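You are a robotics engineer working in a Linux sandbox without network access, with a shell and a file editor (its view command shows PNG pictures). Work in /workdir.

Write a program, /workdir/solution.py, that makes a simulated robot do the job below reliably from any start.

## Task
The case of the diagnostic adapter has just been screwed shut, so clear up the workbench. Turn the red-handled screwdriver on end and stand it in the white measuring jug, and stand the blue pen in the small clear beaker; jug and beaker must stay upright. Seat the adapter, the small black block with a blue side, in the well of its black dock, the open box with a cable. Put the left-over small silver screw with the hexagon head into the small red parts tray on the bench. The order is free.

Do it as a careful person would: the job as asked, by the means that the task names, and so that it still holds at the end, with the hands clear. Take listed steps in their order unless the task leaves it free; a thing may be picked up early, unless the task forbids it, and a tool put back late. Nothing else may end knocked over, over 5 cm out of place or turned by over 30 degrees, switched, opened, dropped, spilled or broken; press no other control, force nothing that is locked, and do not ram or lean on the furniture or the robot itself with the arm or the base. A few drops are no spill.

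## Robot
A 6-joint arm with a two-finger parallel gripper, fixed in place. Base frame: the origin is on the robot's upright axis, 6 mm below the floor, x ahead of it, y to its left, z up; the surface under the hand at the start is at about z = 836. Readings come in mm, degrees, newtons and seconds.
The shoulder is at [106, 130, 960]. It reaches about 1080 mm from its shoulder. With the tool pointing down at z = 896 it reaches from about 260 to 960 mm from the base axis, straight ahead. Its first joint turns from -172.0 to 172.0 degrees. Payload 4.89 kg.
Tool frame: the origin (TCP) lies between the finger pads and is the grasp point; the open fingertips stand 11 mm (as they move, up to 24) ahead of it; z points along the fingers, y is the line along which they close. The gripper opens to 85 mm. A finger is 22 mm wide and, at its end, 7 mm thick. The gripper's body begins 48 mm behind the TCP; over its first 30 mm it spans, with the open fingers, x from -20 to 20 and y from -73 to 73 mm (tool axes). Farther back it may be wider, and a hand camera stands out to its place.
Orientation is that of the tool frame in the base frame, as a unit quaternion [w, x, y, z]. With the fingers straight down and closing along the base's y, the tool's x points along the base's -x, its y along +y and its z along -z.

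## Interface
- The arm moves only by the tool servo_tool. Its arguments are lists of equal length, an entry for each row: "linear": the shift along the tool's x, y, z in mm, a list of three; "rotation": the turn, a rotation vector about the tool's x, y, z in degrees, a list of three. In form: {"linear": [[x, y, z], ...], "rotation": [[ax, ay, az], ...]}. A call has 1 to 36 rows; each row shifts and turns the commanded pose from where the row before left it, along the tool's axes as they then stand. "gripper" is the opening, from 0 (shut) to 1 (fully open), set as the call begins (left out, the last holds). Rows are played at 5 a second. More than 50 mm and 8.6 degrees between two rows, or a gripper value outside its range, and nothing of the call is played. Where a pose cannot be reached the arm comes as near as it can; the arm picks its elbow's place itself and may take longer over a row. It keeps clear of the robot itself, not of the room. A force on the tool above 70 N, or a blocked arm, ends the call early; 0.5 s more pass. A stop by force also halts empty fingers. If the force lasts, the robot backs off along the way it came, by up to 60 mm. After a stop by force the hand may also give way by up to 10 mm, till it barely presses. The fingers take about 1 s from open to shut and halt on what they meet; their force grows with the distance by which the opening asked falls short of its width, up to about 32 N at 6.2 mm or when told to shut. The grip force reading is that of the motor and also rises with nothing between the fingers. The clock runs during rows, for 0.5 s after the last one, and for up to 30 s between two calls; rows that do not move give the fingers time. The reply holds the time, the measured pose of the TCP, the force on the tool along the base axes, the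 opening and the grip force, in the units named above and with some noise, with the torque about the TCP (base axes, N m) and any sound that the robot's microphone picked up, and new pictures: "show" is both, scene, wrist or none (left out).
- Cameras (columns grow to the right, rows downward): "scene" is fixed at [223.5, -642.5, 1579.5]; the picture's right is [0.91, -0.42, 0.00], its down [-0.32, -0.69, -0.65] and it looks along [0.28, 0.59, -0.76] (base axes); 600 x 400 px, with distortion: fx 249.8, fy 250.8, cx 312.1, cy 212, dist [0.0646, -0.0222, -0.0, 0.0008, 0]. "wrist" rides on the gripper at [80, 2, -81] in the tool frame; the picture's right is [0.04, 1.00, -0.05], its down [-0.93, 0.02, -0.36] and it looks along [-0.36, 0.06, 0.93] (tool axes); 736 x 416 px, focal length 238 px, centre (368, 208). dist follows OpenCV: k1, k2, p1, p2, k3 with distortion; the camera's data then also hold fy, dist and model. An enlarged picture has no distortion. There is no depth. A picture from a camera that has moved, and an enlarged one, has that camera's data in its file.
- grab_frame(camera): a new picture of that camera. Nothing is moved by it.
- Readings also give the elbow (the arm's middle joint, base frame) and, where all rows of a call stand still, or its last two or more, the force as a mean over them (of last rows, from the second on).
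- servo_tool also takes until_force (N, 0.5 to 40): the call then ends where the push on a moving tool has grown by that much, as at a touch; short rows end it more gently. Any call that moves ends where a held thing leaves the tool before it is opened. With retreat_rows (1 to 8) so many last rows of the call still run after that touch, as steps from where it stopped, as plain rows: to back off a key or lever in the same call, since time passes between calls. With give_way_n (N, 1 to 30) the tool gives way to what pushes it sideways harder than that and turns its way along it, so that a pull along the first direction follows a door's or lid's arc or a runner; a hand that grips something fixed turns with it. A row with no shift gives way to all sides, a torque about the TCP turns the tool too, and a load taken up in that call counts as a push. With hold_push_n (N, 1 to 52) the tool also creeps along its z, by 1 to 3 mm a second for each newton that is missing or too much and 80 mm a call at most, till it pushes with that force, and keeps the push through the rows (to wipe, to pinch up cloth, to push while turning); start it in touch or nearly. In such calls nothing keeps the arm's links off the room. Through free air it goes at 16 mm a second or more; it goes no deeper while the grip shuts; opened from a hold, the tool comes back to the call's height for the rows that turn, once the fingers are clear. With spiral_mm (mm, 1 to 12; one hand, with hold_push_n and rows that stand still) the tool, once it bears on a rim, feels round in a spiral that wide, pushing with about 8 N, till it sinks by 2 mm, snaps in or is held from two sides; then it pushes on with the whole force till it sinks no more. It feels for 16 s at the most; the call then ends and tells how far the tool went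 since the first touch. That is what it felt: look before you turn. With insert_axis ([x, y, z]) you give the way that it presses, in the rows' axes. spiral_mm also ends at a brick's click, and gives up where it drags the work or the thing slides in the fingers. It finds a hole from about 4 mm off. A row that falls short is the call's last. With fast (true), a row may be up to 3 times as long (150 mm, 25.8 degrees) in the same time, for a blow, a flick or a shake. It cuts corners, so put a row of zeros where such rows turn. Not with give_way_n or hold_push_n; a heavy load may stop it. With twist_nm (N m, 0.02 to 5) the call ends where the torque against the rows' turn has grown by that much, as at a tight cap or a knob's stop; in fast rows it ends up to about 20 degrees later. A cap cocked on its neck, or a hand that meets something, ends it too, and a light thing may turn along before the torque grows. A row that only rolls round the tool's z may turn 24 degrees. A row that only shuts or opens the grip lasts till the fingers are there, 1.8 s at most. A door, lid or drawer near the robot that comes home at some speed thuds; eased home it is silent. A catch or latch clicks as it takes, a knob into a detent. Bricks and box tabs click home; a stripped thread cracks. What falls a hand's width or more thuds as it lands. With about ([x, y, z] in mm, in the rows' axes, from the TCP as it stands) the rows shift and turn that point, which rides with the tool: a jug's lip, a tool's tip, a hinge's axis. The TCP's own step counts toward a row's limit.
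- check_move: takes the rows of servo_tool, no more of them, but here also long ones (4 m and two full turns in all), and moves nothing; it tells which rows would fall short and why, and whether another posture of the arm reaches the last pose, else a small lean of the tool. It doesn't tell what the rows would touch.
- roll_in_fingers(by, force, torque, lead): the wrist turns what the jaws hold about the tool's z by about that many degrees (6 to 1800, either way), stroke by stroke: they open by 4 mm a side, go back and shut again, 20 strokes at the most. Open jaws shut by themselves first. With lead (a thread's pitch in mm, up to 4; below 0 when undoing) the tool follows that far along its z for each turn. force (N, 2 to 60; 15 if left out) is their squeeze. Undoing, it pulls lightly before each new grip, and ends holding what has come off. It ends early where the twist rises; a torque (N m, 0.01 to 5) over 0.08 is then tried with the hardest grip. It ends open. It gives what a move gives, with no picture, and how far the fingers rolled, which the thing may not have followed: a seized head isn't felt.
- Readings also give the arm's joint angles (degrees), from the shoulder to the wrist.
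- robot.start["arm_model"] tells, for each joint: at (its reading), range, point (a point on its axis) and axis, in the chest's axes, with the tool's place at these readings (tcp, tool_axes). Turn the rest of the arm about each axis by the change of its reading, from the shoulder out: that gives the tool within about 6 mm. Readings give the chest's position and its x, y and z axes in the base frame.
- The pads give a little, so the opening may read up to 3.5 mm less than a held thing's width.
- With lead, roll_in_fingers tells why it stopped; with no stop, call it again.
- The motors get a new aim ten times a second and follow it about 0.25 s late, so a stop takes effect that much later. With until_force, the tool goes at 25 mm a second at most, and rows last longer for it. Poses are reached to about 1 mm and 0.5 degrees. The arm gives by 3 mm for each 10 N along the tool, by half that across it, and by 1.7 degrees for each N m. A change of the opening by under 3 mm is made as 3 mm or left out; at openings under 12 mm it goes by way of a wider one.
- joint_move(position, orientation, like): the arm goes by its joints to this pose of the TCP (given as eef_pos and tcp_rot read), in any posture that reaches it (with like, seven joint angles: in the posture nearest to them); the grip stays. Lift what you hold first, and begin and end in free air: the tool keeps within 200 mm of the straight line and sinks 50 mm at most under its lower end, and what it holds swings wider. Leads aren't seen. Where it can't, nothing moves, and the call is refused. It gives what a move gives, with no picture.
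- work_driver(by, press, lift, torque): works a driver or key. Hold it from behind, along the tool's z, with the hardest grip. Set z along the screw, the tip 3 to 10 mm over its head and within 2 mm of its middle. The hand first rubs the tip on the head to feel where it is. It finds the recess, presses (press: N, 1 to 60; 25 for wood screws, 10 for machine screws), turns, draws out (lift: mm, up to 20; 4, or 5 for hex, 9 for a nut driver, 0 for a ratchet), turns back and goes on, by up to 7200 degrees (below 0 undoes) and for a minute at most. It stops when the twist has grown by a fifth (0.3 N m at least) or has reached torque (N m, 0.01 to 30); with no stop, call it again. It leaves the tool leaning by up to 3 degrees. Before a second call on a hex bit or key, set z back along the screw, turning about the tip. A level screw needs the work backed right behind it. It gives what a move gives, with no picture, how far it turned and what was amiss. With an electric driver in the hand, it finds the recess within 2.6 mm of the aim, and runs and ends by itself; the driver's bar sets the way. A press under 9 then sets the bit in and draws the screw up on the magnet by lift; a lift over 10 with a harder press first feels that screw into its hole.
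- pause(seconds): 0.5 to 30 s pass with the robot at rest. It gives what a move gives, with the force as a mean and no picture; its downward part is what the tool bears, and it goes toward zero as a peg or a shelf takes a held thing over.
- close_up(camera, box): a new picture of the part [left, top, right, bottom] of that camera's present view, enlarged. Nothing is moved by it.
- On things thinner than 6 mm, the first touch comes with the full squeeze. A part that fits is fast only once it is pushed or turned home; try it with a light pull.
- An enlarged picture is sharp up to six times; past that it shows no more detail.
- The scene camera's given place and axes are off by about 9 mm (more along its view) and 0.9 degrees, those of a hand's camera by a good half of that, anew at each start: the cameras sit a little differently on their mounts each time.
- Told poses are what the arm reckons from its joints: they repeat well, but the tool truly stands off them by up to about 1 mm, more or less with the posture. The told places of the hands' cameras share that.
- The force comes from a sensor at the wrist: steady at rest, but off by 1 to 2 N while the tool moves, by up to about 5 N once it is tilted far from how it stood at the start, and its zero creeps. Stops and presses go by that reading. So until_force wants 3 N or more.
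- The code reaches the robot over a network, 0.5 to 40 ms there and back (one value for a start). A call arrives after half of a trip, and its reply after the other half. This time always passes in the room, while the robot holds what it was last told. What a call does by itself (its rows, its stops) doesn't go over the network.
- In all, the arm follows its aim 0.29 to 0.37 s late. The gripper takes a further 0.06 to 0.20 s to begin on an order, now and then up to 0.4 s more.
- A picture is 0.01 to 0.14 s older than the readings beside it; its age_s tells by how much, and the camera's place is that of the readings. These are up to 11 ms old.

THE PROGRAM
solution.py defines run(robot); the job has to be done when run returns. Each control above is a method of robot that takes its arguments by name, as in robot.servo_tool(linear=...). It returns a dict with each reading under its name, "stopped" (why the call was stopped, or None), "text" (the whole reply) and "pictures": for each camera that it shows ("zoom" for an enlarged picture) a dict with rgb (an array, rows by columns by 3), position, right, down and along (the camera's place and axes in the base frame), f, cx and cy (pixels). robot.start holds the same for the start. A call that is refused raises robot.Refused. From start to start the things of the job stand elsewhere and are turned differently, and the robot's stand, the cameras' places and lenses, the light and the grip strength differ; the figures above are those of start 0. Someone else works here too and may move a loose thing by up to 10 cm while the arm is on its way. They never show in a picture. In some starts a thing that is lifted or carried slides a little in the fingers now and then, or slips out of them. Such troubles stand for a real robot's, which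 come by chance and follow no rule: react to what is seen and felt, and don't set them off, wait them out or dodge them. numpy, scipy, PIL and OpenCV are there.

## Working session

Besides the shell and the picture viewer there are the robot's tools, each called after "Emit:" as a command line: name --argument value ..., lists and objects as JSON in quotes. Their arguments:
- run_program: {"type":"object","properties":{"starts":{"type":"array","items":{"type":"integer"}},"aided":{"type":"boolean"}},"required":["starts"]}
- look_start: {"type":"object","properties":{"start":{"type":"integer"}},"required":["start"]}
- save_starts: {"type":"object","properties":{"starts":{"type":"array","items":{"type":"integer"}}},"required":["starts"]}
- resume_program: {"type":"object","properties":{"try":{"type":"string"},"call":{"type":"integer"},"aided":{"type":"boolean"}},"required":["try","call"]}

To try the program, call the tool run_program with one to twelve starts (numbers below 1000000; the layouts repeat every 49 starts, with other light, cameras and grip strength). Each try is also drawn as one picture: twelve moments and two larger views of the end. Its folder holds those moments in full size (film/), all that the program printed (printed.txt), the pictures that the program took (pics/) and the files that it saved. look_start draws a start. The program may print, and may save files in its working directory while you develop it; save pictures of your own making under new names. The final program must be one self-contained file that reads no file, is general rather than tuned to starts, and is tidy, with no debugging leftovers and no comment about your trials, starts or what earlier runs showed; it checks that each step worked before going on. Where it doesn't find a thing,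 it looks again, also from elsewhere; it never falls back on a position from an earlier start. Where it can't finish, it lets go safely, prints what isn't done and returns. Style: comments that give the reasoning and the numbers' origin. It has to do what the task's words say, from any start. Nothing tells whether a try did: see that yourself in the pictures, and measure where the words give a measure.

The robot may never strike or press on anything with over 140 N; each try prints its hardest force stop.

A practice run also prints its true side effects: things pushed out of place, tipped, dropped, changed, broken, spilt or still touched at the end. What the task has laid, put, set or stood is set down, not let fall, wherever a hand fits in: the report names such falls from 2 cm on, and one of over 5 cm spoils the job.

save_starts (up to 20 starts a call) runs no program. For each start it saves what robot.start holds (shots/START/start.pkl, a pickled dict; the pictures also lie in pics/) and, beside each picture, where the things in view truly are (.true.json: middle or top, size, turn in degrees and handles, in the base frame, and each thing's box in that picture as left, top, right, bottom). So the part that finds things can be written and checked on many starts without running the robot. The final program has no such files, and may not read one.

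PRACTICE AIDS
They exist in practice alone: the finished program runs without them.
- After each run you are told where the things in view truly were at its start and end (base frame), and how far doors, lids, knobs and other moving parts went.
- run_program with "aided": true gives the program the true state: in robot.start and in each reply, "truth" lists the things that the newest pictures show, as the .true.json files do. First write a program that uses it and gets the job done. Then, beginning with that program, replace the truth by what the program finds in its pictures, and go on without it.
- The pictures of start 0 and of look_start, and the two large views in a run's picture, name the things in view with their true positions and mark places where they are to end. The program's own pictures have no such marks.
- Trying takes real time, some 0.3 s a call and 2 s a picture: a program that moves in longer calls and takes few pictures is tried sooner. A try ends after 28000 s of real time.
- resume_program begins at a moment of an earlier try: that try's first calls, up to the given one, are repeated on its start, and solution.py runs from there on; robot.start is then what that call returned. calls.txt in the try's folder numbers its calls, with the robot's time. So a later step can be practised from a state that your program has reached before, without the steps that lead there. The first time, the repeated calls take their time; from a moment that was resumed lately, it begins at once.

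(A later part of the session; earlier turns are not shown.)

```bash
cd /workdir && ls . src dev && wc -l src/*.py && cat src/10_geometry.py src/20_kinematics.py src/30_views.py
```

```text
.:
dev
pics
runs
shots
solution.py
src
start0

dev:
base0.py
benchframe.py
benchframes.json
build.sh
cal0.py
calls.py
col.py
collect.py
dockcalls.py
ed.py
feas.py
feas2.py
geo.py
inhand.py
inhand2.py
layoutmap.py
lg.py
loc.py
mast.py
mont.py
ortho0.py
path.py
reach.py
show.py
slides.py
spout.py
spur.py
summ.py
t1.py
t2.py
t3.py
t4.py
t5.py
t6.py
t7.py
t8.py
t9.py
tile.py
topview.py
tr.sh
trace.py
util.py

src:
10_geometry.py
20_kinematics.py
30_views.py
40_things.py
50_arm.py
60_room.py
70_chores.py
80_job.py
   97 src/10_geometry.py
  105 src/20_kinematics.py
  230 src/30_views.py
  336 src/40_things.py
  118 src/50_arm.py
  220 src/60_room.py
  106 src/70_chores.py
  405 src/80_job.py
 1617 total
import contextlib
import itertools
from dataclasses import dataclass

import cv2
import numpy as np
from scipy.optimize import least_squares
from scipy.sparse.csgraph import dijkstra
from scipy.spatial.transform import Rotation


class Setback(Exception):
    """A step did not work out; the caller looks again and tries anew."""


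# --------------------------------------------------------------------------- geometry
# Poses are 4 x 4 matrices in mm; most helpers also take whole stacks of them.

def pose(axes=np.eye(3), origin=np.zeros(3)):
    axes, origin = np.asarray(axes, float), np.asarray(origin, float)
    out = np.zeros(np.broadcast_shapes(axes.shape[:-2], origin.shape[:-1]) + (4, 4))
    out[..., :3, :3], out[..., :3, 3], out[..., 3, 3] = axes, origin, 1
    return out


def vector(x, y, z):
    return np.stack(np.broadcast_arrays(x, y, z), -1).astype(float)


def shift(x=0, y=0, z=0):
    return pose(origin=vector(x, y, z))


def turn(axis, degrees):
    """Rotation about the x, y or z axis."""
    angle = np.radians(degrees)
    i, j = {"x": (1, 2), "y": (2, 0), "z": (0, 1)}[axis]
    out = pose(origin=np.zeros(np.shape(angle) + (3,)))
    out[..., i, i] = out[..., j, j] = np.cos(angle)
    out[..., j, i], out[..., i, j] = np.sin(angle), -np.sin(angle)
    return out


def nudge(six):
    """The pose for a rotation vector in degrees and a shift in mm."""
    return pose(Rotation.from_rotvec(six[:3], degrees=True).as_matrix(), six[3:])


def inverse(frame):
    back = np.swapaxes(frame[..., :3, :3], -1, -2)
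    return pose(back, -(back @ frame[..., :3, 3:])[..., 0])


def apply(frame, points):
    """Points (n x 3) given in a frame, or in each of a stack of frames, as seen from outside."""
    return np.asarray(points, float) @ np.swapaxes(frame[..., :3, :3], -1, -2) + frame[..., None, :3, 3]


def step_between(first, second):
    """Shift (mm) and rotation vector (degrees) that lead from one pose to the other, in the first's axes."""
    step = inverse(first) @ second
    return step[..., :3, 3], Rotation.from_matrix(step[..., :3, :3]).as_rotvec(degrees=True)


def length(vectors):
    return np.linalg.norm(vectors, axis=-1)


def unit(vectors):
    return vectors / length(vectors)[..., None]


def heading_of(direction):
    return np.degrees(np.arctan2(direction[..., 1], direction[..., 0]))


def ramp(value, zero, one):
    """0 at `zero`, 1 at `one`, linear between and flat beyond."""
    return np.clip((value - zero) / (one - zero), 0, 1)


def combinations(*choices):
    """One flat array for each list of choices, together running through all their combinations."""
    return [grid.ravel() for grid in np.meshgrid(*choices, indexing="ij")]


def best_of(rated):
    """The (score, choice) pair with the highest score."""
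    return max(rated, key=lambda pair: pair[0], default=(-np.inf, None))


def distance_to_segment(points, start, end):
    along = end - start
    share = np.clip(((points - start) * along).sum(-1) / (along * along).sum(-1), 0, 1)
    return length(points - start - share[..., None] * along)


# --------------------------------------------------------------------------- the arm's shape

FULL_GAP = 85.0
PAD_HALF_WIDTH = 11.0


def fingertip(gap):
    """How far the fingertips stand ahead of the TCP. They swing on 57.5 mm links: 11 mm open, 24 mm shut."""
    return np.sqrt(57.5 ** 2 - (gap / 2 - 5.5) ** 2) - 33.2


def hand_spheres(gap, camera):
    """Spheres (x, y, z, radius) round the hand in the tool frame; sizes from the data sheet and pictures of it."""
    tip, inner = fingertip(gap), gap / 2
    spheres = []
    for x, side in itertools.product((-7, 7), (-1, 1)):
        spheres += [(x, side * (inner + 4), tip - back, 5) for back in (4, 13, 22, 31)]
        spheres += [(x, side * (inner + 10), tip - 44, 12), (x, side * (inner + 24), tip - 53, 12),
                    (x, side * 57, -74, 17)]
    spheres += [(0, -14, -92, 33), (0, 14, -92, 33), (-46, 0, -103, 22), (-46, 0, -125, 22), (55, 0, -110, 15),
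                (*(camera[:3, 3] - 14 * camera[:3, 2]), 25), (0, 0, -125, 42), (0, 0, -155, 42)]
    return np.array(spheres, float)


def hand_outline(gap):
    """Convex pieces (corner points, tool frame) of the parts of the hand that its own camera sees."""
    tip, inner = fingertip(gap), gap / 2
    profiles = [(11, [(inner, tip), (inner + 8, tip), (inner + 14, tip - 38), (inner, tip - 38)]),
                (20, [(inner, tip - 38), (inner + 32, tip - 44), (72, -80), (30, -90), (5, -76)]),
                (38, [(0, -70), (30, -70), (42, -90), (0, -90)]), (20, [(0, -62), (25, -62), (0, -90)])]
    return [np.array([(x, side * y, z) for x in (-half, half) for y, z in profile], float)
            for half, profile in profiles for side in (-1, 1)]


class Kinematics:
    """Closed-form kinematics of the arm in the posture it starts in: elbow up, wrist not flipped."""

    # The listed third joint is a rigid stand-in.
    REAL = [0, 1, 3, 4, 5, 6]
    # Capsules round the post on the robot's stand and its head, as wide as the controller keeps off them.
    POST = [(vector(-88, -156, foot), vector(-88, -156, 1800), radius) for foot, radius in ((700, 58), (1560, 137))]

    def __init__(self, start):
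        model = start["arm_model"]
        points = np.array(model["point"], float)[self.REAL]
        axes = np.array(model["axis"], float)[self.REAL]
        self.root = points[0] + np.round(start["chest position"])
        self.upper_arm = length(np.cross(points[2] - points[1], axes[1]))
        self.forearm = length(np.cross(points[3] - points[2], axes[1]))
        self.sideways = (points[5] - points[0]) @ axes[1]
        self.wrist = length(np.cross(points[5] - points[4], axes[5]))
        self.tool = (model["tcp"] - points[4]) @ axes[5]
        # Stay 4 degrees off the stops, and away from the stretched elbow and the folded wrist,
        # where small steps of the tool take large ones of the joints.
        self.limits = np.array(model["range"], float)[self.REAL] + [4, -4]
        self.limits[2, 0], self.limits[4] = 10, (20, 155)

    def frames(self, joints):
        """Frames at the shoulder, the elbow, the first wrist joint, the wrist's middle and the TCP."""
        q = np.moveaxis(joints, -1, 0)
        shoulder = pose(origin=self.root) @ turn("z", q[0])
        elbow = shoulder @ turn("y", q[1]) @ shift(z=self.upper_arm)
        wrist = elbow @ turn("y", q[2]) @ shift(z=self.forearm) @ turn("y", -q[3])
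        middle = wrist @ shift(self.wrist, self.sideways)
        tool = middle @ turn("x", 90 - q[4]) @ turn("y", 180) @ turn("z", q[5]) @ shift(z=self.tool)
        return shoulder, elbow, wrist, middle, tool

    def tool_pose(self, joints):
        return self.frames(joints)[-1]

    def joints_for(self, tool):
        """Joint angles for tool poses, and whether they lie within the limits."""
        along = tool[..., :3, 2]
        x, y, z = np.moveaxis(tool[..., :3, 3] - self.tool * along - self.root, -1, 0)
        out = np.sqrt(np.maximum(x * x + y * y - self.sideways ** 2, 0))
        swing = np.arctan2(y, x) - np.arctan2(self.sideways, out)
        pitch = np.arctan2(along[..., 0] * np.cos(swing) + along[..., 1] * np.sin(swing), -along[..., 2])
        roll = np.arcsin(np.clip(along[..., 0] * np.sin(swing) - along[..., 1] * np.cos(swing), -1, 1))
        out, z = out - self.wrist * np.cos(pitch), z - self.wrist * np.sin(pitch)
        a, b = self.upper_arm, self.forearm
        bend = np.arccos(np.clip((out * out + z * z - a * a - b * b) / (2 * a * b), -1, 1))
        lean = np.arctan2(out, z) - np.arctan2(b * np.sin(bend), a + b * np.cos(bend))
        joints = np.degrees(np.stack([swing, lean, bend, lean + bend + pitch, np.pi / 2 + roll, 0 * roll], -1))
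        rest = inverse(self.tool_pose(joints)) @ tool
        joints[..., 5] = heading_of(rest[..., :3, 0])
        within = ((joints >= self.limits[:, 0]) & (joints <= self.limits[:, 1])).all(-1)
        return joints, within & (out > 60)

    def links(self, joints):
        """Capsules (start, end, radius) round the arm's castings, from the base out to the tool flange."""
        shoulder, elbow, wrist, middle, tool = self.frames(joints)

        def at(frame, *point):
            return apply(frame, [point])

        side = self.sideways
        return [(at(shoulder, 0, 0, -170), at(shoulder, 0, 0, 15), 70),
                (at(shoulder, 0, side, 0), at(elbow, 0, side, 0), 62),
                (at(elbow, 0, side + 10, 0), at(elbow, 0, 15, 0), 62),
                (at(elbow, 0, 7, 0), at(wrist, 0, 7, 0), 43),
                (at(wrist, 0, -17, 0), at(wrist, 0, side, 0), 44),
                (at(wrist, -20, side, 0), at(middle, 0, 0, 0), 44),
                (at(tool, 0, 0, -self.tool - 20), at(tool, 0, 0, -180), 44)]


# --------------------------------------------------------------------------- pictures

# How far the hand's camera is said to sit off its told pose: degrees about, and mm along, its axes.
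MOUNT_ERROR = np.array([0.5, 0.5, 0.5, 5, 5, 5])


class View:
    """A picture with its camera's pose, and its colours judged against the wood of the bench."""

    def __init__(self, picture, mount=np.eye(4), hidden=()):
        """mount corrects the camera's told pose; hidden lists convex pieces (base frame) that block the view."""
        self.rgb = picture["rgb"]
        self.told = pose(np.column_stack([picture[k] for k in ("right", "down", "along")]), picture["position"])
        self.pose = self.told @ mount
        self.focal = np.array([picture["f"], picture.get("fy", picture["f"])], float)
        # The camera counts from the picture's corner, arrays from the first pixel's middle.
        self.centre = np.array([picture["cx"], picture["cy"]]) - 0.5
        self.radial = np.array(picture.get("dist", (0, 0)), float)[:2]
        self.size = np.array(self.rgb.shape[1::-1])
        self.open = np.ones(self.rgb.shape[:2], np.float32)
        for piece in hidden:
            self.hide(piece)
        self._judge_colours()

    @property
    def eye(self):
        return self.pose[:3, 3]

    def project(self, points):
        local = (points - self.eye) @ self.pose[:3, :3]
        flat = local[..., :2] / np.maximum(local[..., 2:], 1)
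        square = np.minimum((flat * flat).sum(-1, keepdims=True), 3)
        return self.centre + self.focal * flat * (1 + self.radial[0] * square + self.radial[1] * square ** 2)

    def bearings(self, pixels):
        """Unit rays through pixels, in the camera's own axes."""
        flat = bent = (pixels - self.centre) / self.focal
        for _ in range(5):
            square = (flat * flat).sum(-1, keepdims=True)
            flat = bent / (1 + self.radial[0] * square + self.radial[1] * square ** 2)
        return unit(vector(flat[..., 0], flat[..., 1], 1))

    def tone_at(self, tone, points):
        """A tone at (rows x columns x 3) points, and whether they are in sight."""
        pixels = self.project(points)
        return sample(self.tones[tone], pixels), sample(self.open, pixels) > 0.99

    def outline(self, piece):
        """The polygon that a convex piece covers; what lies less than 5 mm ahead of the lens is cut off."""
        depths = (piece - self.eye) @ self.pose[:3, 2:3] - 5
        ahead = depths[:, 0] > 0
        if not ahead.any():
            return np.full((1, 1, 2), -1, np.int32)
        near, far = piece[~ahead], piece[ahead, None]
        cuts = far + (near - far) * depths[ahead, None] / (depths[ahead, None] - depths[~ahead])
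        pixels = self.project(np.vstack([piece[ahead], cuts.reshape(-1, 3)]))
        # Far corners are drawn in toward the middle, to keep them within the range of the drawing routines.
        pixels /= np.maximum(length(pixels) / 2e4, 1)[:, None]
        return cv2.convexHull(pixels.round().astype(np.int32))

    def hide(self, piece, margin=4):
        """Leave out what a convex piece covers, with a margin in mm for errors in its place."""
        grown = piece[:, None] + margin * np.vstack([np.eye(3), -np.eye(3)])
        cv2.fillConvexPoly(self.open, self.outline(grown.reshape(-1, 3)), 0)

    def _judge_colours(self):
        """Make a map from 0 to 1 for each kind of colour.

        Exposure and white balance change with each picture. In logarithms they are mere offsets,
        so all is measured from the wood, which fills much of every view. On these scales red
        plastic lies at redness 0.65 and more; warmth is 1 for wood, 0 for grey and near -1 for
        blue; lightness is about 1.2 for paper and -0.7 for black plastic, or 0 where it shines.
        """
        smooth = cv2.GaussianBlur(self.rgb.astype(np.float32), (0, 0), 0.7) + 6
        r, g, b = cv2.split(np.log(smooth))
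        redness, warmth, lightness = r - g, r - b, np.log(cv2.cvtColor(smooth, cv2.COLOR_RGB2GRAY))
        wood = (self.open > 0) & (abs(redness - 0.5) < 0.33) & (abs(g - b - 0.48) < 0.38) & (lightness > 3.5)
        # With no wood in the picture, its usual colour has to do.
        of_wood = ([np.median(scale[wood]) for scale in (redness, warmth, lightness)] if wood.mean() > 0.02
                   else (0.5, 1.0, np.median(lightness) - 0.3))
        self.redness, self.lightness = redness - of_wood[0], lightness - of_wood[2]
        self.warmth = warmth / max(of_wood[1], 0.3)
        red, plain = ramp(self.redness, 0.22, 0.52), ramp(self.warmth, 0.7, 0.3)
        # Black plastic that mirrors the wood is nearly as warm as it; wood in shadow is warmer still.
        mirroring = ramp(self.lightness, -0.6, -1.0) * ramp(self.warmth, 1.2, 0.7) * (1 - red)
        dark = np.maximum(plain * ramp(self.lightness, 0.45, 0.05), mirroring)
        self.tones = {"red": red, "blue": ramp(self.warmth, 0.0, -0.5), "plain": plain, "dark": dark,
                      "gold": ramp(self.warmth, 0.3, 0.6) * ramp(self.lightness, -0.7, -0.2),
                      "black": ramp(self.lightness, -0.4, -0.9) * dark,
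                      "pale": plain * ramp(self.lightness, -0.35, 0.05),
                      "milky": ramp(self.warmth, 0.85, 0.35) * ramp(self.lightness, -0.35, 0.05),
                      "tan": (1 - plain) * ramp(self.lightness - self.redness, 0.35, 0.7),
                      "wood": ramp(abs(self.redness), 0.32, 0.2) * (1 - np.maximum(plain, dark))}


def sample(image, pixels):
    """An image's values at (rows x columns x 2) pixel positions; 0 outside it."""
    return cv2.remap(image, pixels.astype(np.float32), None, cv2.INTER_LINEAR)


def landmarks(view):
    """Rays to a picture's SIFT points, and their descriptors."""
    finder = cv2.SIFT_create(nfeatures=1500, contrastThreshold=0.02, enable_precise_upscale=True)
    spots, looks = finder.detectAndCompute(cv2.cvtColor(view.rgb, cv2.COLOR_RGB2GRAY), view.open.astype(np.uint8))
    if len(spots) < 2:
        raise Setback("a picture shows nothing to go by")
    return view.bearings(np.array([spot.pt for spot in spots])), np.sqrt(looks / looks.sum(1, keepdims=True))


def calibrate(views, rough_height):
    """Find how the hand's camera truly sits, and the bench's height, from several of its pictures.

    Two rays to the same landmark have to meet. The mount that makes them meet best is the true
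    one, and the level on which most of them then meet is the bench's top.
    """
    marks = [landmarks(view) for view in views]
    pairs = [(i, j, marks[i][0][best.queryIdx], marks[j][0][best.trainIdx])
             for i, j in itertools.combinations(range(len(views)), 2)
             for best, second in cv2.BFMatcher().knnMatch(marks[i][1], marks[j][1], k=2)
             if best.distance < 0.8 * second.distance]
    if len(pairs) < 100:
        raise Setback("too few landmarks to calibrate the hand's camera")
    first, second, first_rays, second_rays = map(np.array, zip(*pairs))
    told = np.array([view.told for view in views])

    def meet(error):
        """By how many pixels the rays miss each other, where they meet, and whether that can be trusted."""
        cameras = told @ nudge(error)
        a = (cameras[first, :3, :3] @ first_rays[..., None])[..., 0]
        b = (cameras[second, :3, :3] @ second_rays[..., None])[..., 0]
        base, across = cameras[second, :3, 3] - cameras[first, :3, 3], np.cross(a, b)
        sine = length(across) + 1e-9
        far_a, far_b = ((np.cross(base, ray) * across).sum(1) / sine ** 2 for ray in (b, a))
        miss = (base * across).sum(1) / sine / (np.hypot(far_a, far_b) + 1) * views[0].focal[0]
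        sound = (np.minimum(far_a, far_b) > 200) & (np.maximum(far_a, far_b) < 1600) & (sine > 0.15)
        return miss, cameras[first, :3, 3] + a * far_a[:, None], sound

    error = np.zeros(6)
    # The told pose is good to some 10 pixels; SIFT places a point to about 0.3.
    for gate, loss in ((12, "soft_l1"), (2, "cauchy")):
        miss, _, sound = meet(error)
        kept = sound & (abs(miss) < gate)
        error = least_squares(lambda e: np.r_[meet(e)[0][kept], 0.3 * e / MOUNT_ERROR], error,
                              loss=loss, f_scale=0.3).x
    miss, points, sound = meet(error)
    heights = points[sound & (abs(miss) < 0.6), 2]
    levels = rough_height + np.arange(-40, 40, 0.25)
    votes = np.exp(-0.5 * ((heights[:, None] - levels) / 1.5) ** 2).sum(0)
    return nudge(error), levels[votes.argmax()]


class Plan:
    """A level grid of square cells onto which pictures are projected; rows run along its frame's x."""

    def __init__(self, frame, low, high, cell):
        self.frame, self.low, self.cell = frame, np.array(low, float), cell
        x, y = np.meshgrid(*(np.arange(a, b, cell) for a, b in zip(low, high)), indexing="ij")
        self.shape = x.shape
        self.points = apply(frame, vector(x, y, 0))

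    def cells(self, points):
        """Column and row of base-frame points."""
        local = (points - self.frame[:3, 3]) @ self.frame[:3, :2]
        return ((local - self.low) / self.cell)[..., ::-1]

    def place(self, cells):
        """Base-frame points of (column, row) positions."""
        local = np.asarray(cells, float)[..., ::-1] * self.cell + self.low
        return local @ self.frame[:3, :2].T + self.frame[:3, 3]

    def layers(self, views, tone, height=0):
        """For each view: a tone at this height above the cells, and whether the view shows that point."""
        values, shown = zip(*(view.tone_at(tone, self.points + [0, 0, height]) for view in views))
        return np.array(values), np.array(shown)

    def mean(self, views, tone, height=0):
        values, shown = self.layers(views, tone, height)
        return (values * shown).sum(0) / np.maximum(shown.sum(0), 1).astype(np.float32)

    def most(self, views, tone, height=0):
        values, shown = self.layers(views, tone, height)
        return (values * shown).max(0)

    def footprint(self, pieces, margin=0):
        mask = np.zeros(self.shape, np.uint8)
        for piece in pieces:
            cv2.fillConvexPoly(mask, cv2.convexHull(self.cells(piece).round().astype(np.int32)), 1)
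        return cv2.dilate(mask, disc(margin / self.cell)) > 0


def disc(radius):
    return cv2.getStructuringElement(cv2.MORPH_ELLIPSE, (2 * round(radius) + 1,) * 2)


def blobs(mask):
    """The (column, row) positions in each connected patch of a mask, largest first."""
    count, labels, boxes, _ = cv2.connectedComponentsWithStats(mask.astype(np.uint8))
    patches = [np.argwhere(labels[y:y + h, x:x + w] == k)[:, ::-1] + (x, y)
               for k, (x, y, w, h, _) in zip(range(count), boxes) if k]
    return sorted((patch.astype(np.float32) for patch in patches), key=len, reverse=True)


BENCH = np.array([730.0, 1600.0])


def find_bench(views, height):
    """The bench's frame: its origin at the top's front right corner, x toward the wall.

    The top is the rectangle of its size that takes in the most wood and the least of anything else.
    """
    cell = 6
    plan = Plan(shift(z=height), (-900, -1500), (2100, 1500), cell)
    wood, shown = plan.layers(views, "wood")
    # Things cover much of the top, so what is not wood counts little against it.
    votes = (((wood - 0.15) * shown).sum(0) / (shown.sum(0) + 0.5)).astype(np.float32)
    window = tuple((BENCH[::-1] / cell).round().astype(int))

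    def best_at(heading):
        turned = Plan(turn("z", heading) @ shift(z=height), (0, -1500), (1400, 1500), cell)
        sums = cv2.blur(sample(votes, plan.cells(turned.points)), window, borderType=cv2.BORDER_CONSTANT)
        # Where an end is out of sight, a whole stretch of places does equally well; take its middle.
        return sums.max(), heading, turned.place(np.argwhere(sums > sums.max() - 1e-4).mean(0)[::-1])

    rough = max(map(best_at, np.arange(-75, 76, 5)), key=lambda match: match[0])[1]
    score, heading, middle = max(map(best_at, rough + np.arange(-4, 4.1, 0.25)), key=lambda match: match[0])
    if score < 0.04:
        raise Setback("no bench in sight")
    return shift(*middle) @ turn("z", heading) @ shift(*-BENCH / 2)
```

```bash
cd /workdir && cat src/40_things.py src/50_arm.py
```

```text
# --------------------------------------------------------------------------- the things

def block(size, rounding=0, middle=(0, 0, 0)):
    """Corner points of a box with rounded edges."""
    corners = np.array(list(itertools.product((-1, 1), repeat=3)))
    bulges = unit(np.array(list(itertools.product((0, 1), repeat=3))[1:], float)) if rounding else np.zeros((1, 3))
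    return (corners[:, None] * (np.array(size) / 2 - rounding + rounding * bulges)).reshape(-1, 3) + middle


def turned_part(*profile, sides=24):
    """Points of a body that is round about z, from (z, radius) pairs."""
    angles = np.arange(sides) * 2 * np.pi / sides
    return np.vstack([vector(radius * np.cos(angles), radius * np.sin(angles), z) for z, radius in profile])


def rod_part(*profile):
    """The same, round about x."""
    return turned_part(*profile, sides=12)[:, ::-1]


def walls(long, wide, high, thick):
    """The four walls of an open box."""
    return [wall for side in (-0.5, 0.5) for wall in (block((long, thick, high), 0, (0, side * (wide - thick), 0)),
                                                      block((thick, wide, high), 0, (side * (long - thick), 0, 0)))]


@dataclass(eq=False)
class Kind:
    """A thing's shape: convex parts (tone, points) about its middle, x along it and z up as it rests.

    The first part is the one searched for. A part with no tone is only something to keep clear of.
    """
    name: str
    parts: list
    symmetry: int  # it looks the same after so many degrees; 0 if it is round
    least_score: float = 0.5  # a match below this is taken for something else
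    hollow: list = None  # the pieces to keep clear of, if there is room inside it
    spur: list = None  # points on a white handle or spout, which alone tells which way it is turned

    @property
    def pieces(self):
        return [points for _, points in self.parts]

    @property
    def points(self):
        return np.vstack(self.pieces)

    @property
    def rest(self):
        """The height of its middle above what it rests on."""
        return -self.points[:, 2].min()

    @property
    def size(self):
        return np.ptp(self.points, axis=0)


# Sizes in mm, as measured on the things. Rods have their point at +x.
SCREWDRIVER = Kind("screwdriver", [("red", rod_part((-100, 6), (-92, 12), (-40, 12), (-20, 9), (-6, 10.5), (-3, 6.5))),
                                   ("pale", rod_part((0, 3), (100, 3)))], 360)
PEN = Kind("pen", [("blue", rod_part((-69, 4.5), (53, 4.5), (69, 0.8)))], 360)
SCREW = Kind("screw", [("pale", rod_part((-17.5, 4), (17.5, 4))),
                       ("pale", rod_part((-17.5, 6.5), (-12, 6.5)))], 360, 0.55)
ADAPTER = Kind("adapter", [("dark", block((80, 46, 50), 7))], 180)
DOCK = Kind("dock", [("dark", np.vstack([block((112, 78, 32)), block((120, 85, 9), 3, (0, 0, -11.5))])),
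                     *[("gold", block((10, 10, 0), 0, (x, 0, -6))) for x in (-12, 12)]], 180, 0.42,
            hollow=walls(114, 80, 32, 13))
TRAY = Kind("tray", [("red", (turned_part((-15, 12), (15, 18), sides=12) + block((164, 94, 0))[::2, None])
                      .reshape(-1, 3))], 180, hollow=walls(200, 130, 30, 9))
JUG = Kind("jug", [("plain", turned_part((-62.5, 41), (62.5, 47))), (None, block((46, 14, 90), 0, (67, 0, 5)))], 0,
           spur=[(60, 0, 42), (72, 0, 42), (83, 0, 35), (82, 0, 20), (80, 0, 0), (76, 0, -20)])
BEAKER = Kind("beaker", [("milky", turned_part((-37.5, 25), (37.5, 29)))], 0)
COMPUTER = Kind("computer", [("black", block((200, 115, 320), 10))], 180)
BOTTLE = Kind("pump bottle", [("pale", block((75, 60, 140), 12, (0, 0, -28))), (None, turned_part((42, 19), (98, 19))),
                              (None, block((22, 68, 30), 0, (0, -34, 79)))], 180, 0.6,
              spur=[(0, y, 87) for y in (-25, -35, -45, -52)])
REMOTE = Kind("remote control", [("dark", block((160, 44, 17), 5))], 180)
STAMP = Kind("stamp", [("tan", turned_part((14, 8), (20, 13), (26, 14), (32, 13), (39, 6))),
                       (None, turned_part((-39, 31), (-12, 31)))], 0, 0.3)
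RODS = (PEN, SCREWDRIVER)

# How far these floors lie above the bench.
VESSEL_FLOOR, WELL_FLOOR, TRAY_FLOOR = 6.0, 10.0, 4.0

# How far a pose may be off: degrees about and mm along the axes of a frame at the thing.
ON_BENCH = np.array([0, 0, 30, 30, 30, 0])
ANYHOW = np.array([20, 20, 20, 20, 20, 20])


def outline_points(view, piece, count):
    """Points spread evenly round the outline of a convex piece, and the outward normals there in the picture."""
    pixels = view.project(piece)
    ring = cv2.convexHull(pixels.astype(np.float32), returnPoints=False)[:, 0]
    after = np.roll(ring, -1)
    spans = length(piece[after] - piece[ring])
    marks = (np.arange(count) + 0.5) / count * spans.sum()
    edge = np.searchsorted(np.cumsum(spans), marks)
    share = (1 + (marks - np.cumsum(spans)[edge]) / spans[edge])[:, None]
    along = unit(pixels[after[edge]] - pixels[ring[edge]] + 1e-9)
    return piece[ring[edge]] * (1 - share) + piece[after[edge]] * share, along[:, ::-1] * (1, -1)


def crossings(kind, place, views, offsets):
    """Run across a thing's expected outlines, at offsets in mm outward.

    Gives for each view and part: the view, the outline's points and normals where it is in
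    sight, the pixels to a mm there, the tones met, and how many points there are in all.
    """
    for view, (tone, points) in itertools.product(views, kind.parts):
        piece = apply(place, points)
        if tone is None or ((piece - view.eye) @ view.pose[:3, 2]).min() < 10:
            continue
        count = 90 if points is kind.parts[0][1] else min(40, round(length(np.ptp(points, axis=0))))
        rim, normals = outline_points(view, piece, count)
        scale = view.focal[0] / ((rim - view.eye) @ view.pose[:3, 2])
        pixels = view.project(rim)[:, None] + (normals * scale[:, None])[:, None] * offsets[:, None]
        shown = sample(view.open, pixels).min(1) > 0.99
        if shown.any():
            yield view, rim[shown], normals[shown], scale[shown], sample(view.tones[tone], pixels[shown]), count


def agreement(kind, place, views):
    """From 0 to 1: how much of the outline has the thing's tone inside and not outside.

    Where the background has that tone as well, nothing can be told; that earns a little.
    """
    earned, share = [], 0
    for *_, tones, count in crossings(kind, place, views, np.array([-4, -3, -2, 3, 4.5])):
        inside, outside = tones[:, :3].max(1), tones[:, 3:].min(1)
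        earned.append(inside * (1 - 0.7 * outside))
        share += len(tones) / count
    return float(np.concatenate(earned).mean() * ramp(share, 0.1, 0.4)) if earned else 0.0


def fit(kind, place, views, play=ON_BENCH, pivot=None, reaches=(10, 7, 5, 3, 3, 2)):
    """Move a thing's pose within its play (about a pivot, else level at its middle) till its outline lies on edges."""
    pivot = shift(*place[:3, 3]) if pivot is None else pivot
    motions, total = np.diag(play)[play > 0], 0

    def moved(amounts):
        return pivot @ nudge(amounts @ motions) @ inverse(pivot)

    for reach in reaches:
        offsets = np.linspace(-1.5 * reach, 1.5 * reach, 37)
        trials = [moved(amounts) for amounts in 0.01 * np.eye(len(motions))]
        rows = []
        for view, rim, normals, scale, tones, _ in crossings(kind, place, views, offsets):
            # The edge is where the tone drops most from the 6 samples inside to the 6 outside.
            sums = np.cumsum(np.pad(tones, ((0, 0), (1, 0))), 1)
            drops = (sums[:, 6:-7] - sums[:, :-13] - sums[:, 13:] + sums[:, 7:-6]) / 6
            drops *= 1 - 0.15 * (offsets[6:-6] / reach) ** 2
            pixels = view.project(rim)
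            slopes = [((view.project(apply(trial, rim)) - pixels) * normals).sum(1) / scale / 0.01 for trial in trials]
            rows.append(np.column_stack([*slopes, offsets[6:-6][drops.argmax(1)], ramp(drops.max(1), 0.08, 0.5)]))
        if not rows:
            break
        rows = np.vstack(rows)
        slopes, misses, strengths = rows[:, :-2], rows[:, -2], rows[:, -1]
        amounts = np.zeros(len(motions))
        for _ in range(4):
            weights = strengths / (1 + ((misses - slopes @ amounts) / (0.4 * reach)) ** 2)
            amounts = np.linalg.solve(slopes.T * weights @ slopes + np.eye(len(motions)),
                                      slopes.T * weights @ misses - total)
        place, pivot, total = moved(amounts) @ place, moved(amounts) @ pivot, total + amounts
    return place


def likely_places(kind, views, plan):
    """The poses on a plan where a patch of the thing's tone has the footprint of its first part."""
    tone, points = kind.parts[0]
    low, high = points.min(0), points.max(0)
    # Only on the footprint do the views show the tone both near the part's foot and near its top.
    shares = (0.5,) if high[2] - low[2] < 28 else (0.15, 0.5, 0.85)
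    heights = kind.rest + low[2] + np.array(shares) * (high[2] - low[2])
    solid = np.min([plan.mean(views, tone, height) for height in heights], 0) ** 1.5
    middle = (low + high) / 2 * (1, 1, 0)
    half = plan.cell * (np.ceil((length(high - low) / 2 + 12) / plan.cell) + 0.01)
    stencil = Plan(np.eye(4), (-half, -half), (half, half), plan.cell)
    # Step by the angle at which the ends move by half the part's width.
    headings = np.arange(0, 180, min(15, 57 * (high - low)[1] / (high - low)[0]) if kind.symmetry else 180)
    best, best_heading = np.full(plan.shape, -1, np.float32), np.zeros(plan.shape)
    for heading in headings:
        piece = [apply(turn("z", heading), points - middle)]
        inner = stencil.footprint(piece)
        ring = stencil.footprint(piece, 10) & ~inner
        match = cv2.filter2D(solid, -1, inner / inner.sum() - 0.8 * ring / ring.sum())
        best_heading[match > best], best = heading, np.maximum(best, match)
    for _ in range(20):
        _, match, _, cell = cv2.minMaxLoc(best)
        if match < 0.1:
            return
        cv2.circle(best, cell, round(0.5 * (high - low)[0] / plan.cell), -1, cv2.FILLED)
        for flip in {0: (0,), 180: (0, 90), 360: (0, 180)}[kind.symmetry]:
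            yield (pose(plan.frame[:3, :3], plan.place(cell)) @ turn("z", best_heading[cell[::-1]] + flip)
                   @ shift(*-middle[:2], kind.rest))


def screw_matches(views, plan):
    """The screw mirrors what is round it, so it has no true outline: rate each lone silver streak by its size."""
    silver, grey = (plan.mean(views, tone, 10) for tone in ("pale", "plain"))
    witnesses = plan.layers(views, "pale", 10)[1].sum(0)
    # A sheen on the wood is grey too, so try several levels of grey.
    for level in (0.3, 0.6, 0.9):
        streaks = cv2.morphologyEx((grey > level).astype(np.uint8), cv2.MORPH_CLOSE, disc(2 / plan.cell))
        alone = cv2.blur((witnesses > 0) * ramp(grey, 0.6, 0.2), (round(50 / plan.cell),) * 2)
        for patch in blobs(streaks):
            if not 80 < len(patch) * plan.cell ** 2 < 600:
                continue
            points, cells = plan.place(patch), tuple(patch.T[::-1].astype(int))
            along = np.linalg.svd(points - points.mean(0), full_matrices=False)[2][0]
            axes = turn("z", heading_of(along))
            x, y, z = apply(inverse(axes), points).T
            long, wide, middle = np.ptp(x) + plan.cell, np.ptp(y) + plan.cell, (x.min() + x.max()) / 2
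            score = (ramp(abs(long - 35), 14, 3) * ramp(wide, 22, 16) * ramp(np.percentile(silver[cells], 75), 0.1, 0.9)
                     * ramp(alone[cells].mean(), 0.2, 0.75) * ramp(witnesses[cells].mean() / len(views), 0, 0.5))
            # The head makes its end the heavier one.
            yield float(score), axes @ shift(middle, y.mean(), z[0] + SCREW.rest) @ turn("z", 180 * (x.mean() > middle))


def with_spur_found(kind, place, views):
    """A thing's pose, turned so that its handle or spout is where the views show something white and narrow."""
    headings = np.arange(0, 360, 5)
    poses = place @ turn("z", headings)
    spurs, body = apply(poses, kind.spur), apply(place, kind.pieces[0] * (1.06, 1.06, 1))
    white, total = np.full(len(poses), 0.8), np.full(len(poses), 2.0)
    for view in views:
        shown = sample(cv2.fillConvexPoly(view.open.copy(), view.outline(body), 0), view.project(spurs))
        white += (shown * sample(view.tones["plain"] * ramp(view.lightness, -0.35, 1.2), view.project(spurs))).sum(1)
        total += shown.sum(1)
    scores = white / total - 0.4 * (np.roll(white / total, 4) + np.roll(white / total, -4))
    return poses[np.argmax(np.where((headings + 5) % (kind.symmetry or 5) <= 10, scores, -np.inf))]


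def run_along(rod, place, views, reach):
    """Slide a rod's pose along itself to where its first part covers the most of its tone; give that share too."""
    tone, points = rod.parts[0]
    x, y = combinations(np.arange(points[0, 0], points[-1, 0]) + 0.5, np.linspace(-1, 1, 10))
    radii = np.interp(x, points[:, 0], length(points[:, 1:]))
    slides = np.arange(-reach, reach + 1)
    poses, shares = place @ shift(slides), -1e-4 * abs(slides)
    for view in views:
        values, shown = view.tone_at(tone, apply(poses, vector(x, y * radii, 0)))
        shares += np.where(shown, values, 0.5) @ radii / radii.sum() / len(views)
    return shares.max(), poses[shares.argmax()]


def with_ends_found(rod, place, views):
    """A rod's pose with its ends put right; they are too little of its outline for a fit to tell them apart."""
    middle = rod.pieces[0][[0, -1], 0].mean()
    both_ways = [run_along(rod, way, views, 20) for way in (place, place @ shift(2 * middle) @ turn("z", 180))]
    place = best_of((4 * share + agreement(rod, way, views), way) for share, way in both_ways)[1]
    return fit(rod, place, views, reaches=(3, 3, 2))


def as_fallen(kind, place, views):
    """The pose of a rod that may have come to lie across other things, from a guess that has it flat."""
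    free = fit(kind, place, views, ANYHOW, reaches=(20, 20, 14, 10, 7, 5, 3, 3, 2))
    dip = np.degrees(np.arcsin(-free[2, 0]))
    # Less than 5 mm is within the error of the fit; steeper than 40 degrees it would stand, not lie.
    if free[2, 3] - place[2, 3] < 5 or abs(dip) > 40:
        return place
    return shift(*free[:3, 3]) @ turn("z", heading_of(free[:3, 0])) @ turn("y", dip)


def find(kind, views, plan, possible, guess=None, fallen=False):
    """The score and pose of the best match for a thing that rests on a plan, among those that are `possible`."""
    if kind is SCREW:
        matches = screw_matches(views, plan)
    else:
        likely = itertools.islice((place for place in likely_places(kind, views, plan) if possible(place)), 8)
        # The taller a thing is, the more of the bench it hides, and the farther off the first guess is.
        reaches = [reach for reach in (40, 30, 20, 14) if reach <= kind.rest / 4] + [10, 7, 5, 3, 3, 2]
        places = [fit(kind, place, views, reaches=reaches) for place in likely]
        if fallen and kind in RODS:
            places += [as_fallen(kind, place, views) for place in places]
        matches = [(agreement(kind, place, views), place) for place in places]
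        if guess is not None:
            # In a near tie the thing is taken to be where it was.
            place = fit(kind, guess, views, reaches=reaches)
            matches.append((1.04 * agreement(kind, place, views), place))
    score, place = best_of(match for match in matches if possible(match[1]))
    if place is not None and kind.spur:
        place = with_spur_found(kind, place, views)
    if place is not None and kind in RODS:
        place = with_ends_found(kind, place, views)
    return score, place


def label_offset(place, view):
    """How far from the middle of the adapter's top a view shows its white lettering (x, y); NaN if not at all."""
    x, y = np.meshgrid(np.arange(-32, 32.1, 0.5), np.arange(-16, 16.1, 0.5))
    top = place @ shift(z=ADAPTER.rest)
    pixels = view.project(apply(top, vector(x, y, 0)))
    lightness = sample(view.lightness, pixels)
    case, white = np.percentile(lightness, (50, 96))
    letters = (lightness > (case + 2 * white) / 3) & (sample(view.tones["pale"] - view.tones["blue"], pixels) > 0.5)
    # The letters cover about an eighth of this patch.
    if unit(view.eye - top[:3, 3]) @ top[:3, 2] < 0.25 or white - case < 0.5 or not 0.05 < letters.mean() < 0.25:
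        return np.full(2, np.nan)
    return np.array([np.percentile(axis[letters], (3, 97)).mean() for axis in (x, y)])


def slid_in_hand(rod, end, pads, before, after):
    """How a held rod has moved between two close-ups of one end of its coloured part; all in the tool frame.

    Between the pads it can only swing and slide. The camera is in the plane in which it does
    so, and tells the two apart by how wide the rod looks.
    """
    tone, half = rod.parts[0][0], rod.rest + 3
    marks = np.random.default_rng(0).uniform((-36, -half, 0), (10, half, 0), (1500, 3))
    shape = before.tone_at(tone, apply(end, marks)[None])[0][0] - 0.5
    swing, slide = combinations(np.arange(-25, 26), np.arange(-18, 19))
    ends = pads @ turn("y", swing) @ inverse(pads) @ end @ shift(slide)
    scores = after.tone_at(tone, apply(ends, marks))[0] @ shape
    # In a near tie, as against a background of its own colour, it is taken to have stayed.
    return ends[np.argmax(scores - 0.7 * np.hypot(swing, slide))] @ inverse(end)


def find_standing(rod, vessel, at, views):
    """The score and pose of a rod that has its point on the floor of a vessel and leans on its rim."""
    foot, mouth = (length(vessel.pieces[0][k, :2]) - 3 for k in (0, -1))
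    out, around, bearing = combinations((0.1, 0.4, 0.7, 0.95), np.arange(0, 360, 20), np.arange(0, 360, 5))
    tips = (at @ turn("z", around) @ shift(out * foot, 0, VESSEL_FLOOR - vessel.rest))[:, :3, 3]
    ups = unit((at @ turn("z", bearing) @ shift(mouth - rod.rest, 0, vessel.rest))[:, :3, 3] - tips)
    # Its colour has to show from the rim up to its end, and not beyond.
    marks = tips[:, None] + ups[:, None] * (rod.size[0] + np.array([-60, -46, -32, -20, -9, 22]))[:, None]
    scores = []
    for view in views:
        values, shown = view.tone_at(rod.parts[0][0], marks)
        scores.append((values * shown) @ (0.2, 0.2, 0.2, 0.2, 0.2, -0.1))
    scores = np.min(scores, 0)
    tip, up = tips[scores.argmax()], ups[scores.argmax()]
    leaning = turn("z", heading_of(up)) @ turn("y", 90 + np.degrees(np.arccos(up[2])))
    return scores.max(), shift(*tip) @ leaning @ shift(-rod.size[0] / 2)


# --------------------------------------------------------------------------- moving

class Arm:
    """The robot's controls, by absolute poses. It keeps the latest readings."""

    ROWS_PER_CALL = 36
    # Just under the controller's 50 mm and 8.6 degrees for a row.
    ROW_MM, ROW_DEGREES = 46.0, 8.0
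    # The arm lags by up to 0.37 s and a picture by 0.14 s more; two still rows let both catch up.
    SETTLE = 2

    def __init__(self, robot):
        self.robot, self.reading = robot, robot.start
        self.kinematics = Kinematics(robot.start)
        self.mount = np.eye(4)
        self.told_camera = inverse(self.pose) @ View(robot.start["pictures"]["wrist"]).told

    @property
    def pose(self):
        w, x, y, z = self.reading["tcp_rot"]
        return pose(Rotation.from_quat([x, y, z, w]).as_matrix(), self.reading["eef_pos"])

    @property
    def joints(self):
        return np.array(self.reading["joint angles"], float)[Kinematics.REAL]

    @property
    def gap(self):
        return float(np.clip(self.reading["finger_gap"], 0, FULL_GAP))

    @property
    def camera(self):
        """The hand's camera in the tool frame."""
        return self.told_camera @ self.mount

    def follow(self, poses, pace=1.0, gap=None, settle=SETTLE, **options):
        """Go through poses in straight lines at a share of the top speed. Tell why it stopped early, if it did."""
        rows, here = [], self.pose
        for target in poses:
            move, swing = step_between(here, target)
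            count = max(1, int(np.ceil(max(length(move) / self.ROW_MM, length(swing) / self.ROW_DEGREES) / pace)))
            for k in range(count):
                turned = Rotation.from_rotvec(swing * k / count, degrees=True)
                rows.append([*turned.inv().apply(move / count), *(swing / count)])
            here = target
        rows = np.array(rows + [[0.0] * 6] * settle)
        if gap is not None:
            options["gripper"] = float(np.clip(gap / FULL_GAP, 0, 1))
        for part in np.array_split(rows, -(-len(rows) // self.ROWS_PER_CALL)):
            linear, rotation = part[:, :3].tolist(), part[:, 3:].tolist()
            try:
                self.reading = self.robot.servo_tool(linear=linear, rotation=rotation, **options)
            except self.robot.Refused as refusal:
                return str(refusal)
            if self.reading["stopped"]:
                return self.reading["stopped"]
            if "out of reach" in self.reading["text"]:
                return "out of reach"
        return None

    def glide(self, route, pace=1.0, gap=None):
        """Go through postures with all joints turning evenly, which keeps them within their limits."""
        poses, shares = [], np.linspace(0, 1, 80)[:, None]
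        for first, second in zip([self.joints, *route], route):
            way = self.kinematics.tool_pose(first + shares * (second - first))
            moves, swings = step_between(way[:-1], way[1:])
            rows = np.r_[0, np.cumsum(np.maximum(length(moves) / self.ROW_MM, length(swings) / self.ROW_DEGREES))]
            marks = np.interp(np.linspace(0, rows[-1], int(1.02 * rows[-1] / pace) + 2), rows, shares[:, 0])
            # The repeated last pose is a still row, so that the lagging arm does not cut the corner.
            poses += list(self.kinematics.tool_pose(first + np.r_[marks[1:], 1][:, None] * (second - first)))
        return self.follow(poses, pace, gap, settle=self.SETTLE - 1)

    def feel(self, target, newtons, gently=0):
        """Go straight to a pose unless something is touched; the last `gently` mm at 8 mm a second."""
        way = target[:3, 3] - self.pose[:3, 3]
        stopped = None
        if length(way) > gently:
            stopped = self.follow([shift(*-gently * unit(way)) @ target], 0.1, settle=0, until_force=newtons)
        if gently and not stopped:
            stopped = self.follow([target], 0.035, settle=0, until_force=newtons)
        return stopped

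    def set_gap(self, gap):
        """Open or shut the fingers; they take up to 0.6 s to begin and 1 s for their whole stroke."""
        self.follow([], gap=gap, settle=3 + round(5 * abs(gap - self.gap) / FULL_GAP))

    def lens(self):
        """A view that stands for the hand's camera in the tool frame."""
        view = View(self.robot.start["pictures"]["wrist"])
        view.pose = self.camera
        return view

    def in_sight(self, points, gap):
        """Whether the hand's camera sees points (tool frame) past the fingers."""
        lens = self.lens()
        for piece in hand_outline(gap):
            lens.hide(piece)
        return sample(cv2.erode(lens.open, disc(10), borderValue=0), lens.project(points)) > 0.99

    def view(self, around=None):
        """A picture from the hand's camera, enlarged to the points `around`."""
        if around is None:
            picture = self.robot.grab_frame(camera="wrist")["pictures"]["wrist"]
        else:
            picture = self.close_up("wrist", self.lens().project(apply(inverse(self.pose), around)))
        return self.view_of(picture)

    def view_of(self, picture):
        return View(picture, self.mount, [apply(self.pose, piece) for piece in hand_outline(self.gap)])

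    def close_up(self, camera, pixels):
        """The enlarged picture of the box round some pixels; at least 60 wide, as more zoom adds no detail."""
        size = np.array(self.robot.start["pictures"][camera]["rgb"].shape[1::-1])
        low = np.clip(pixels.min(0), 0, size - 60)
        high = np.clip(pixels.max(0), low + 60, size)
        return self.robot.close_up(camera=camera, box=[int(v) for v in (*low, *high)])["pictures"]["zoom"]
```

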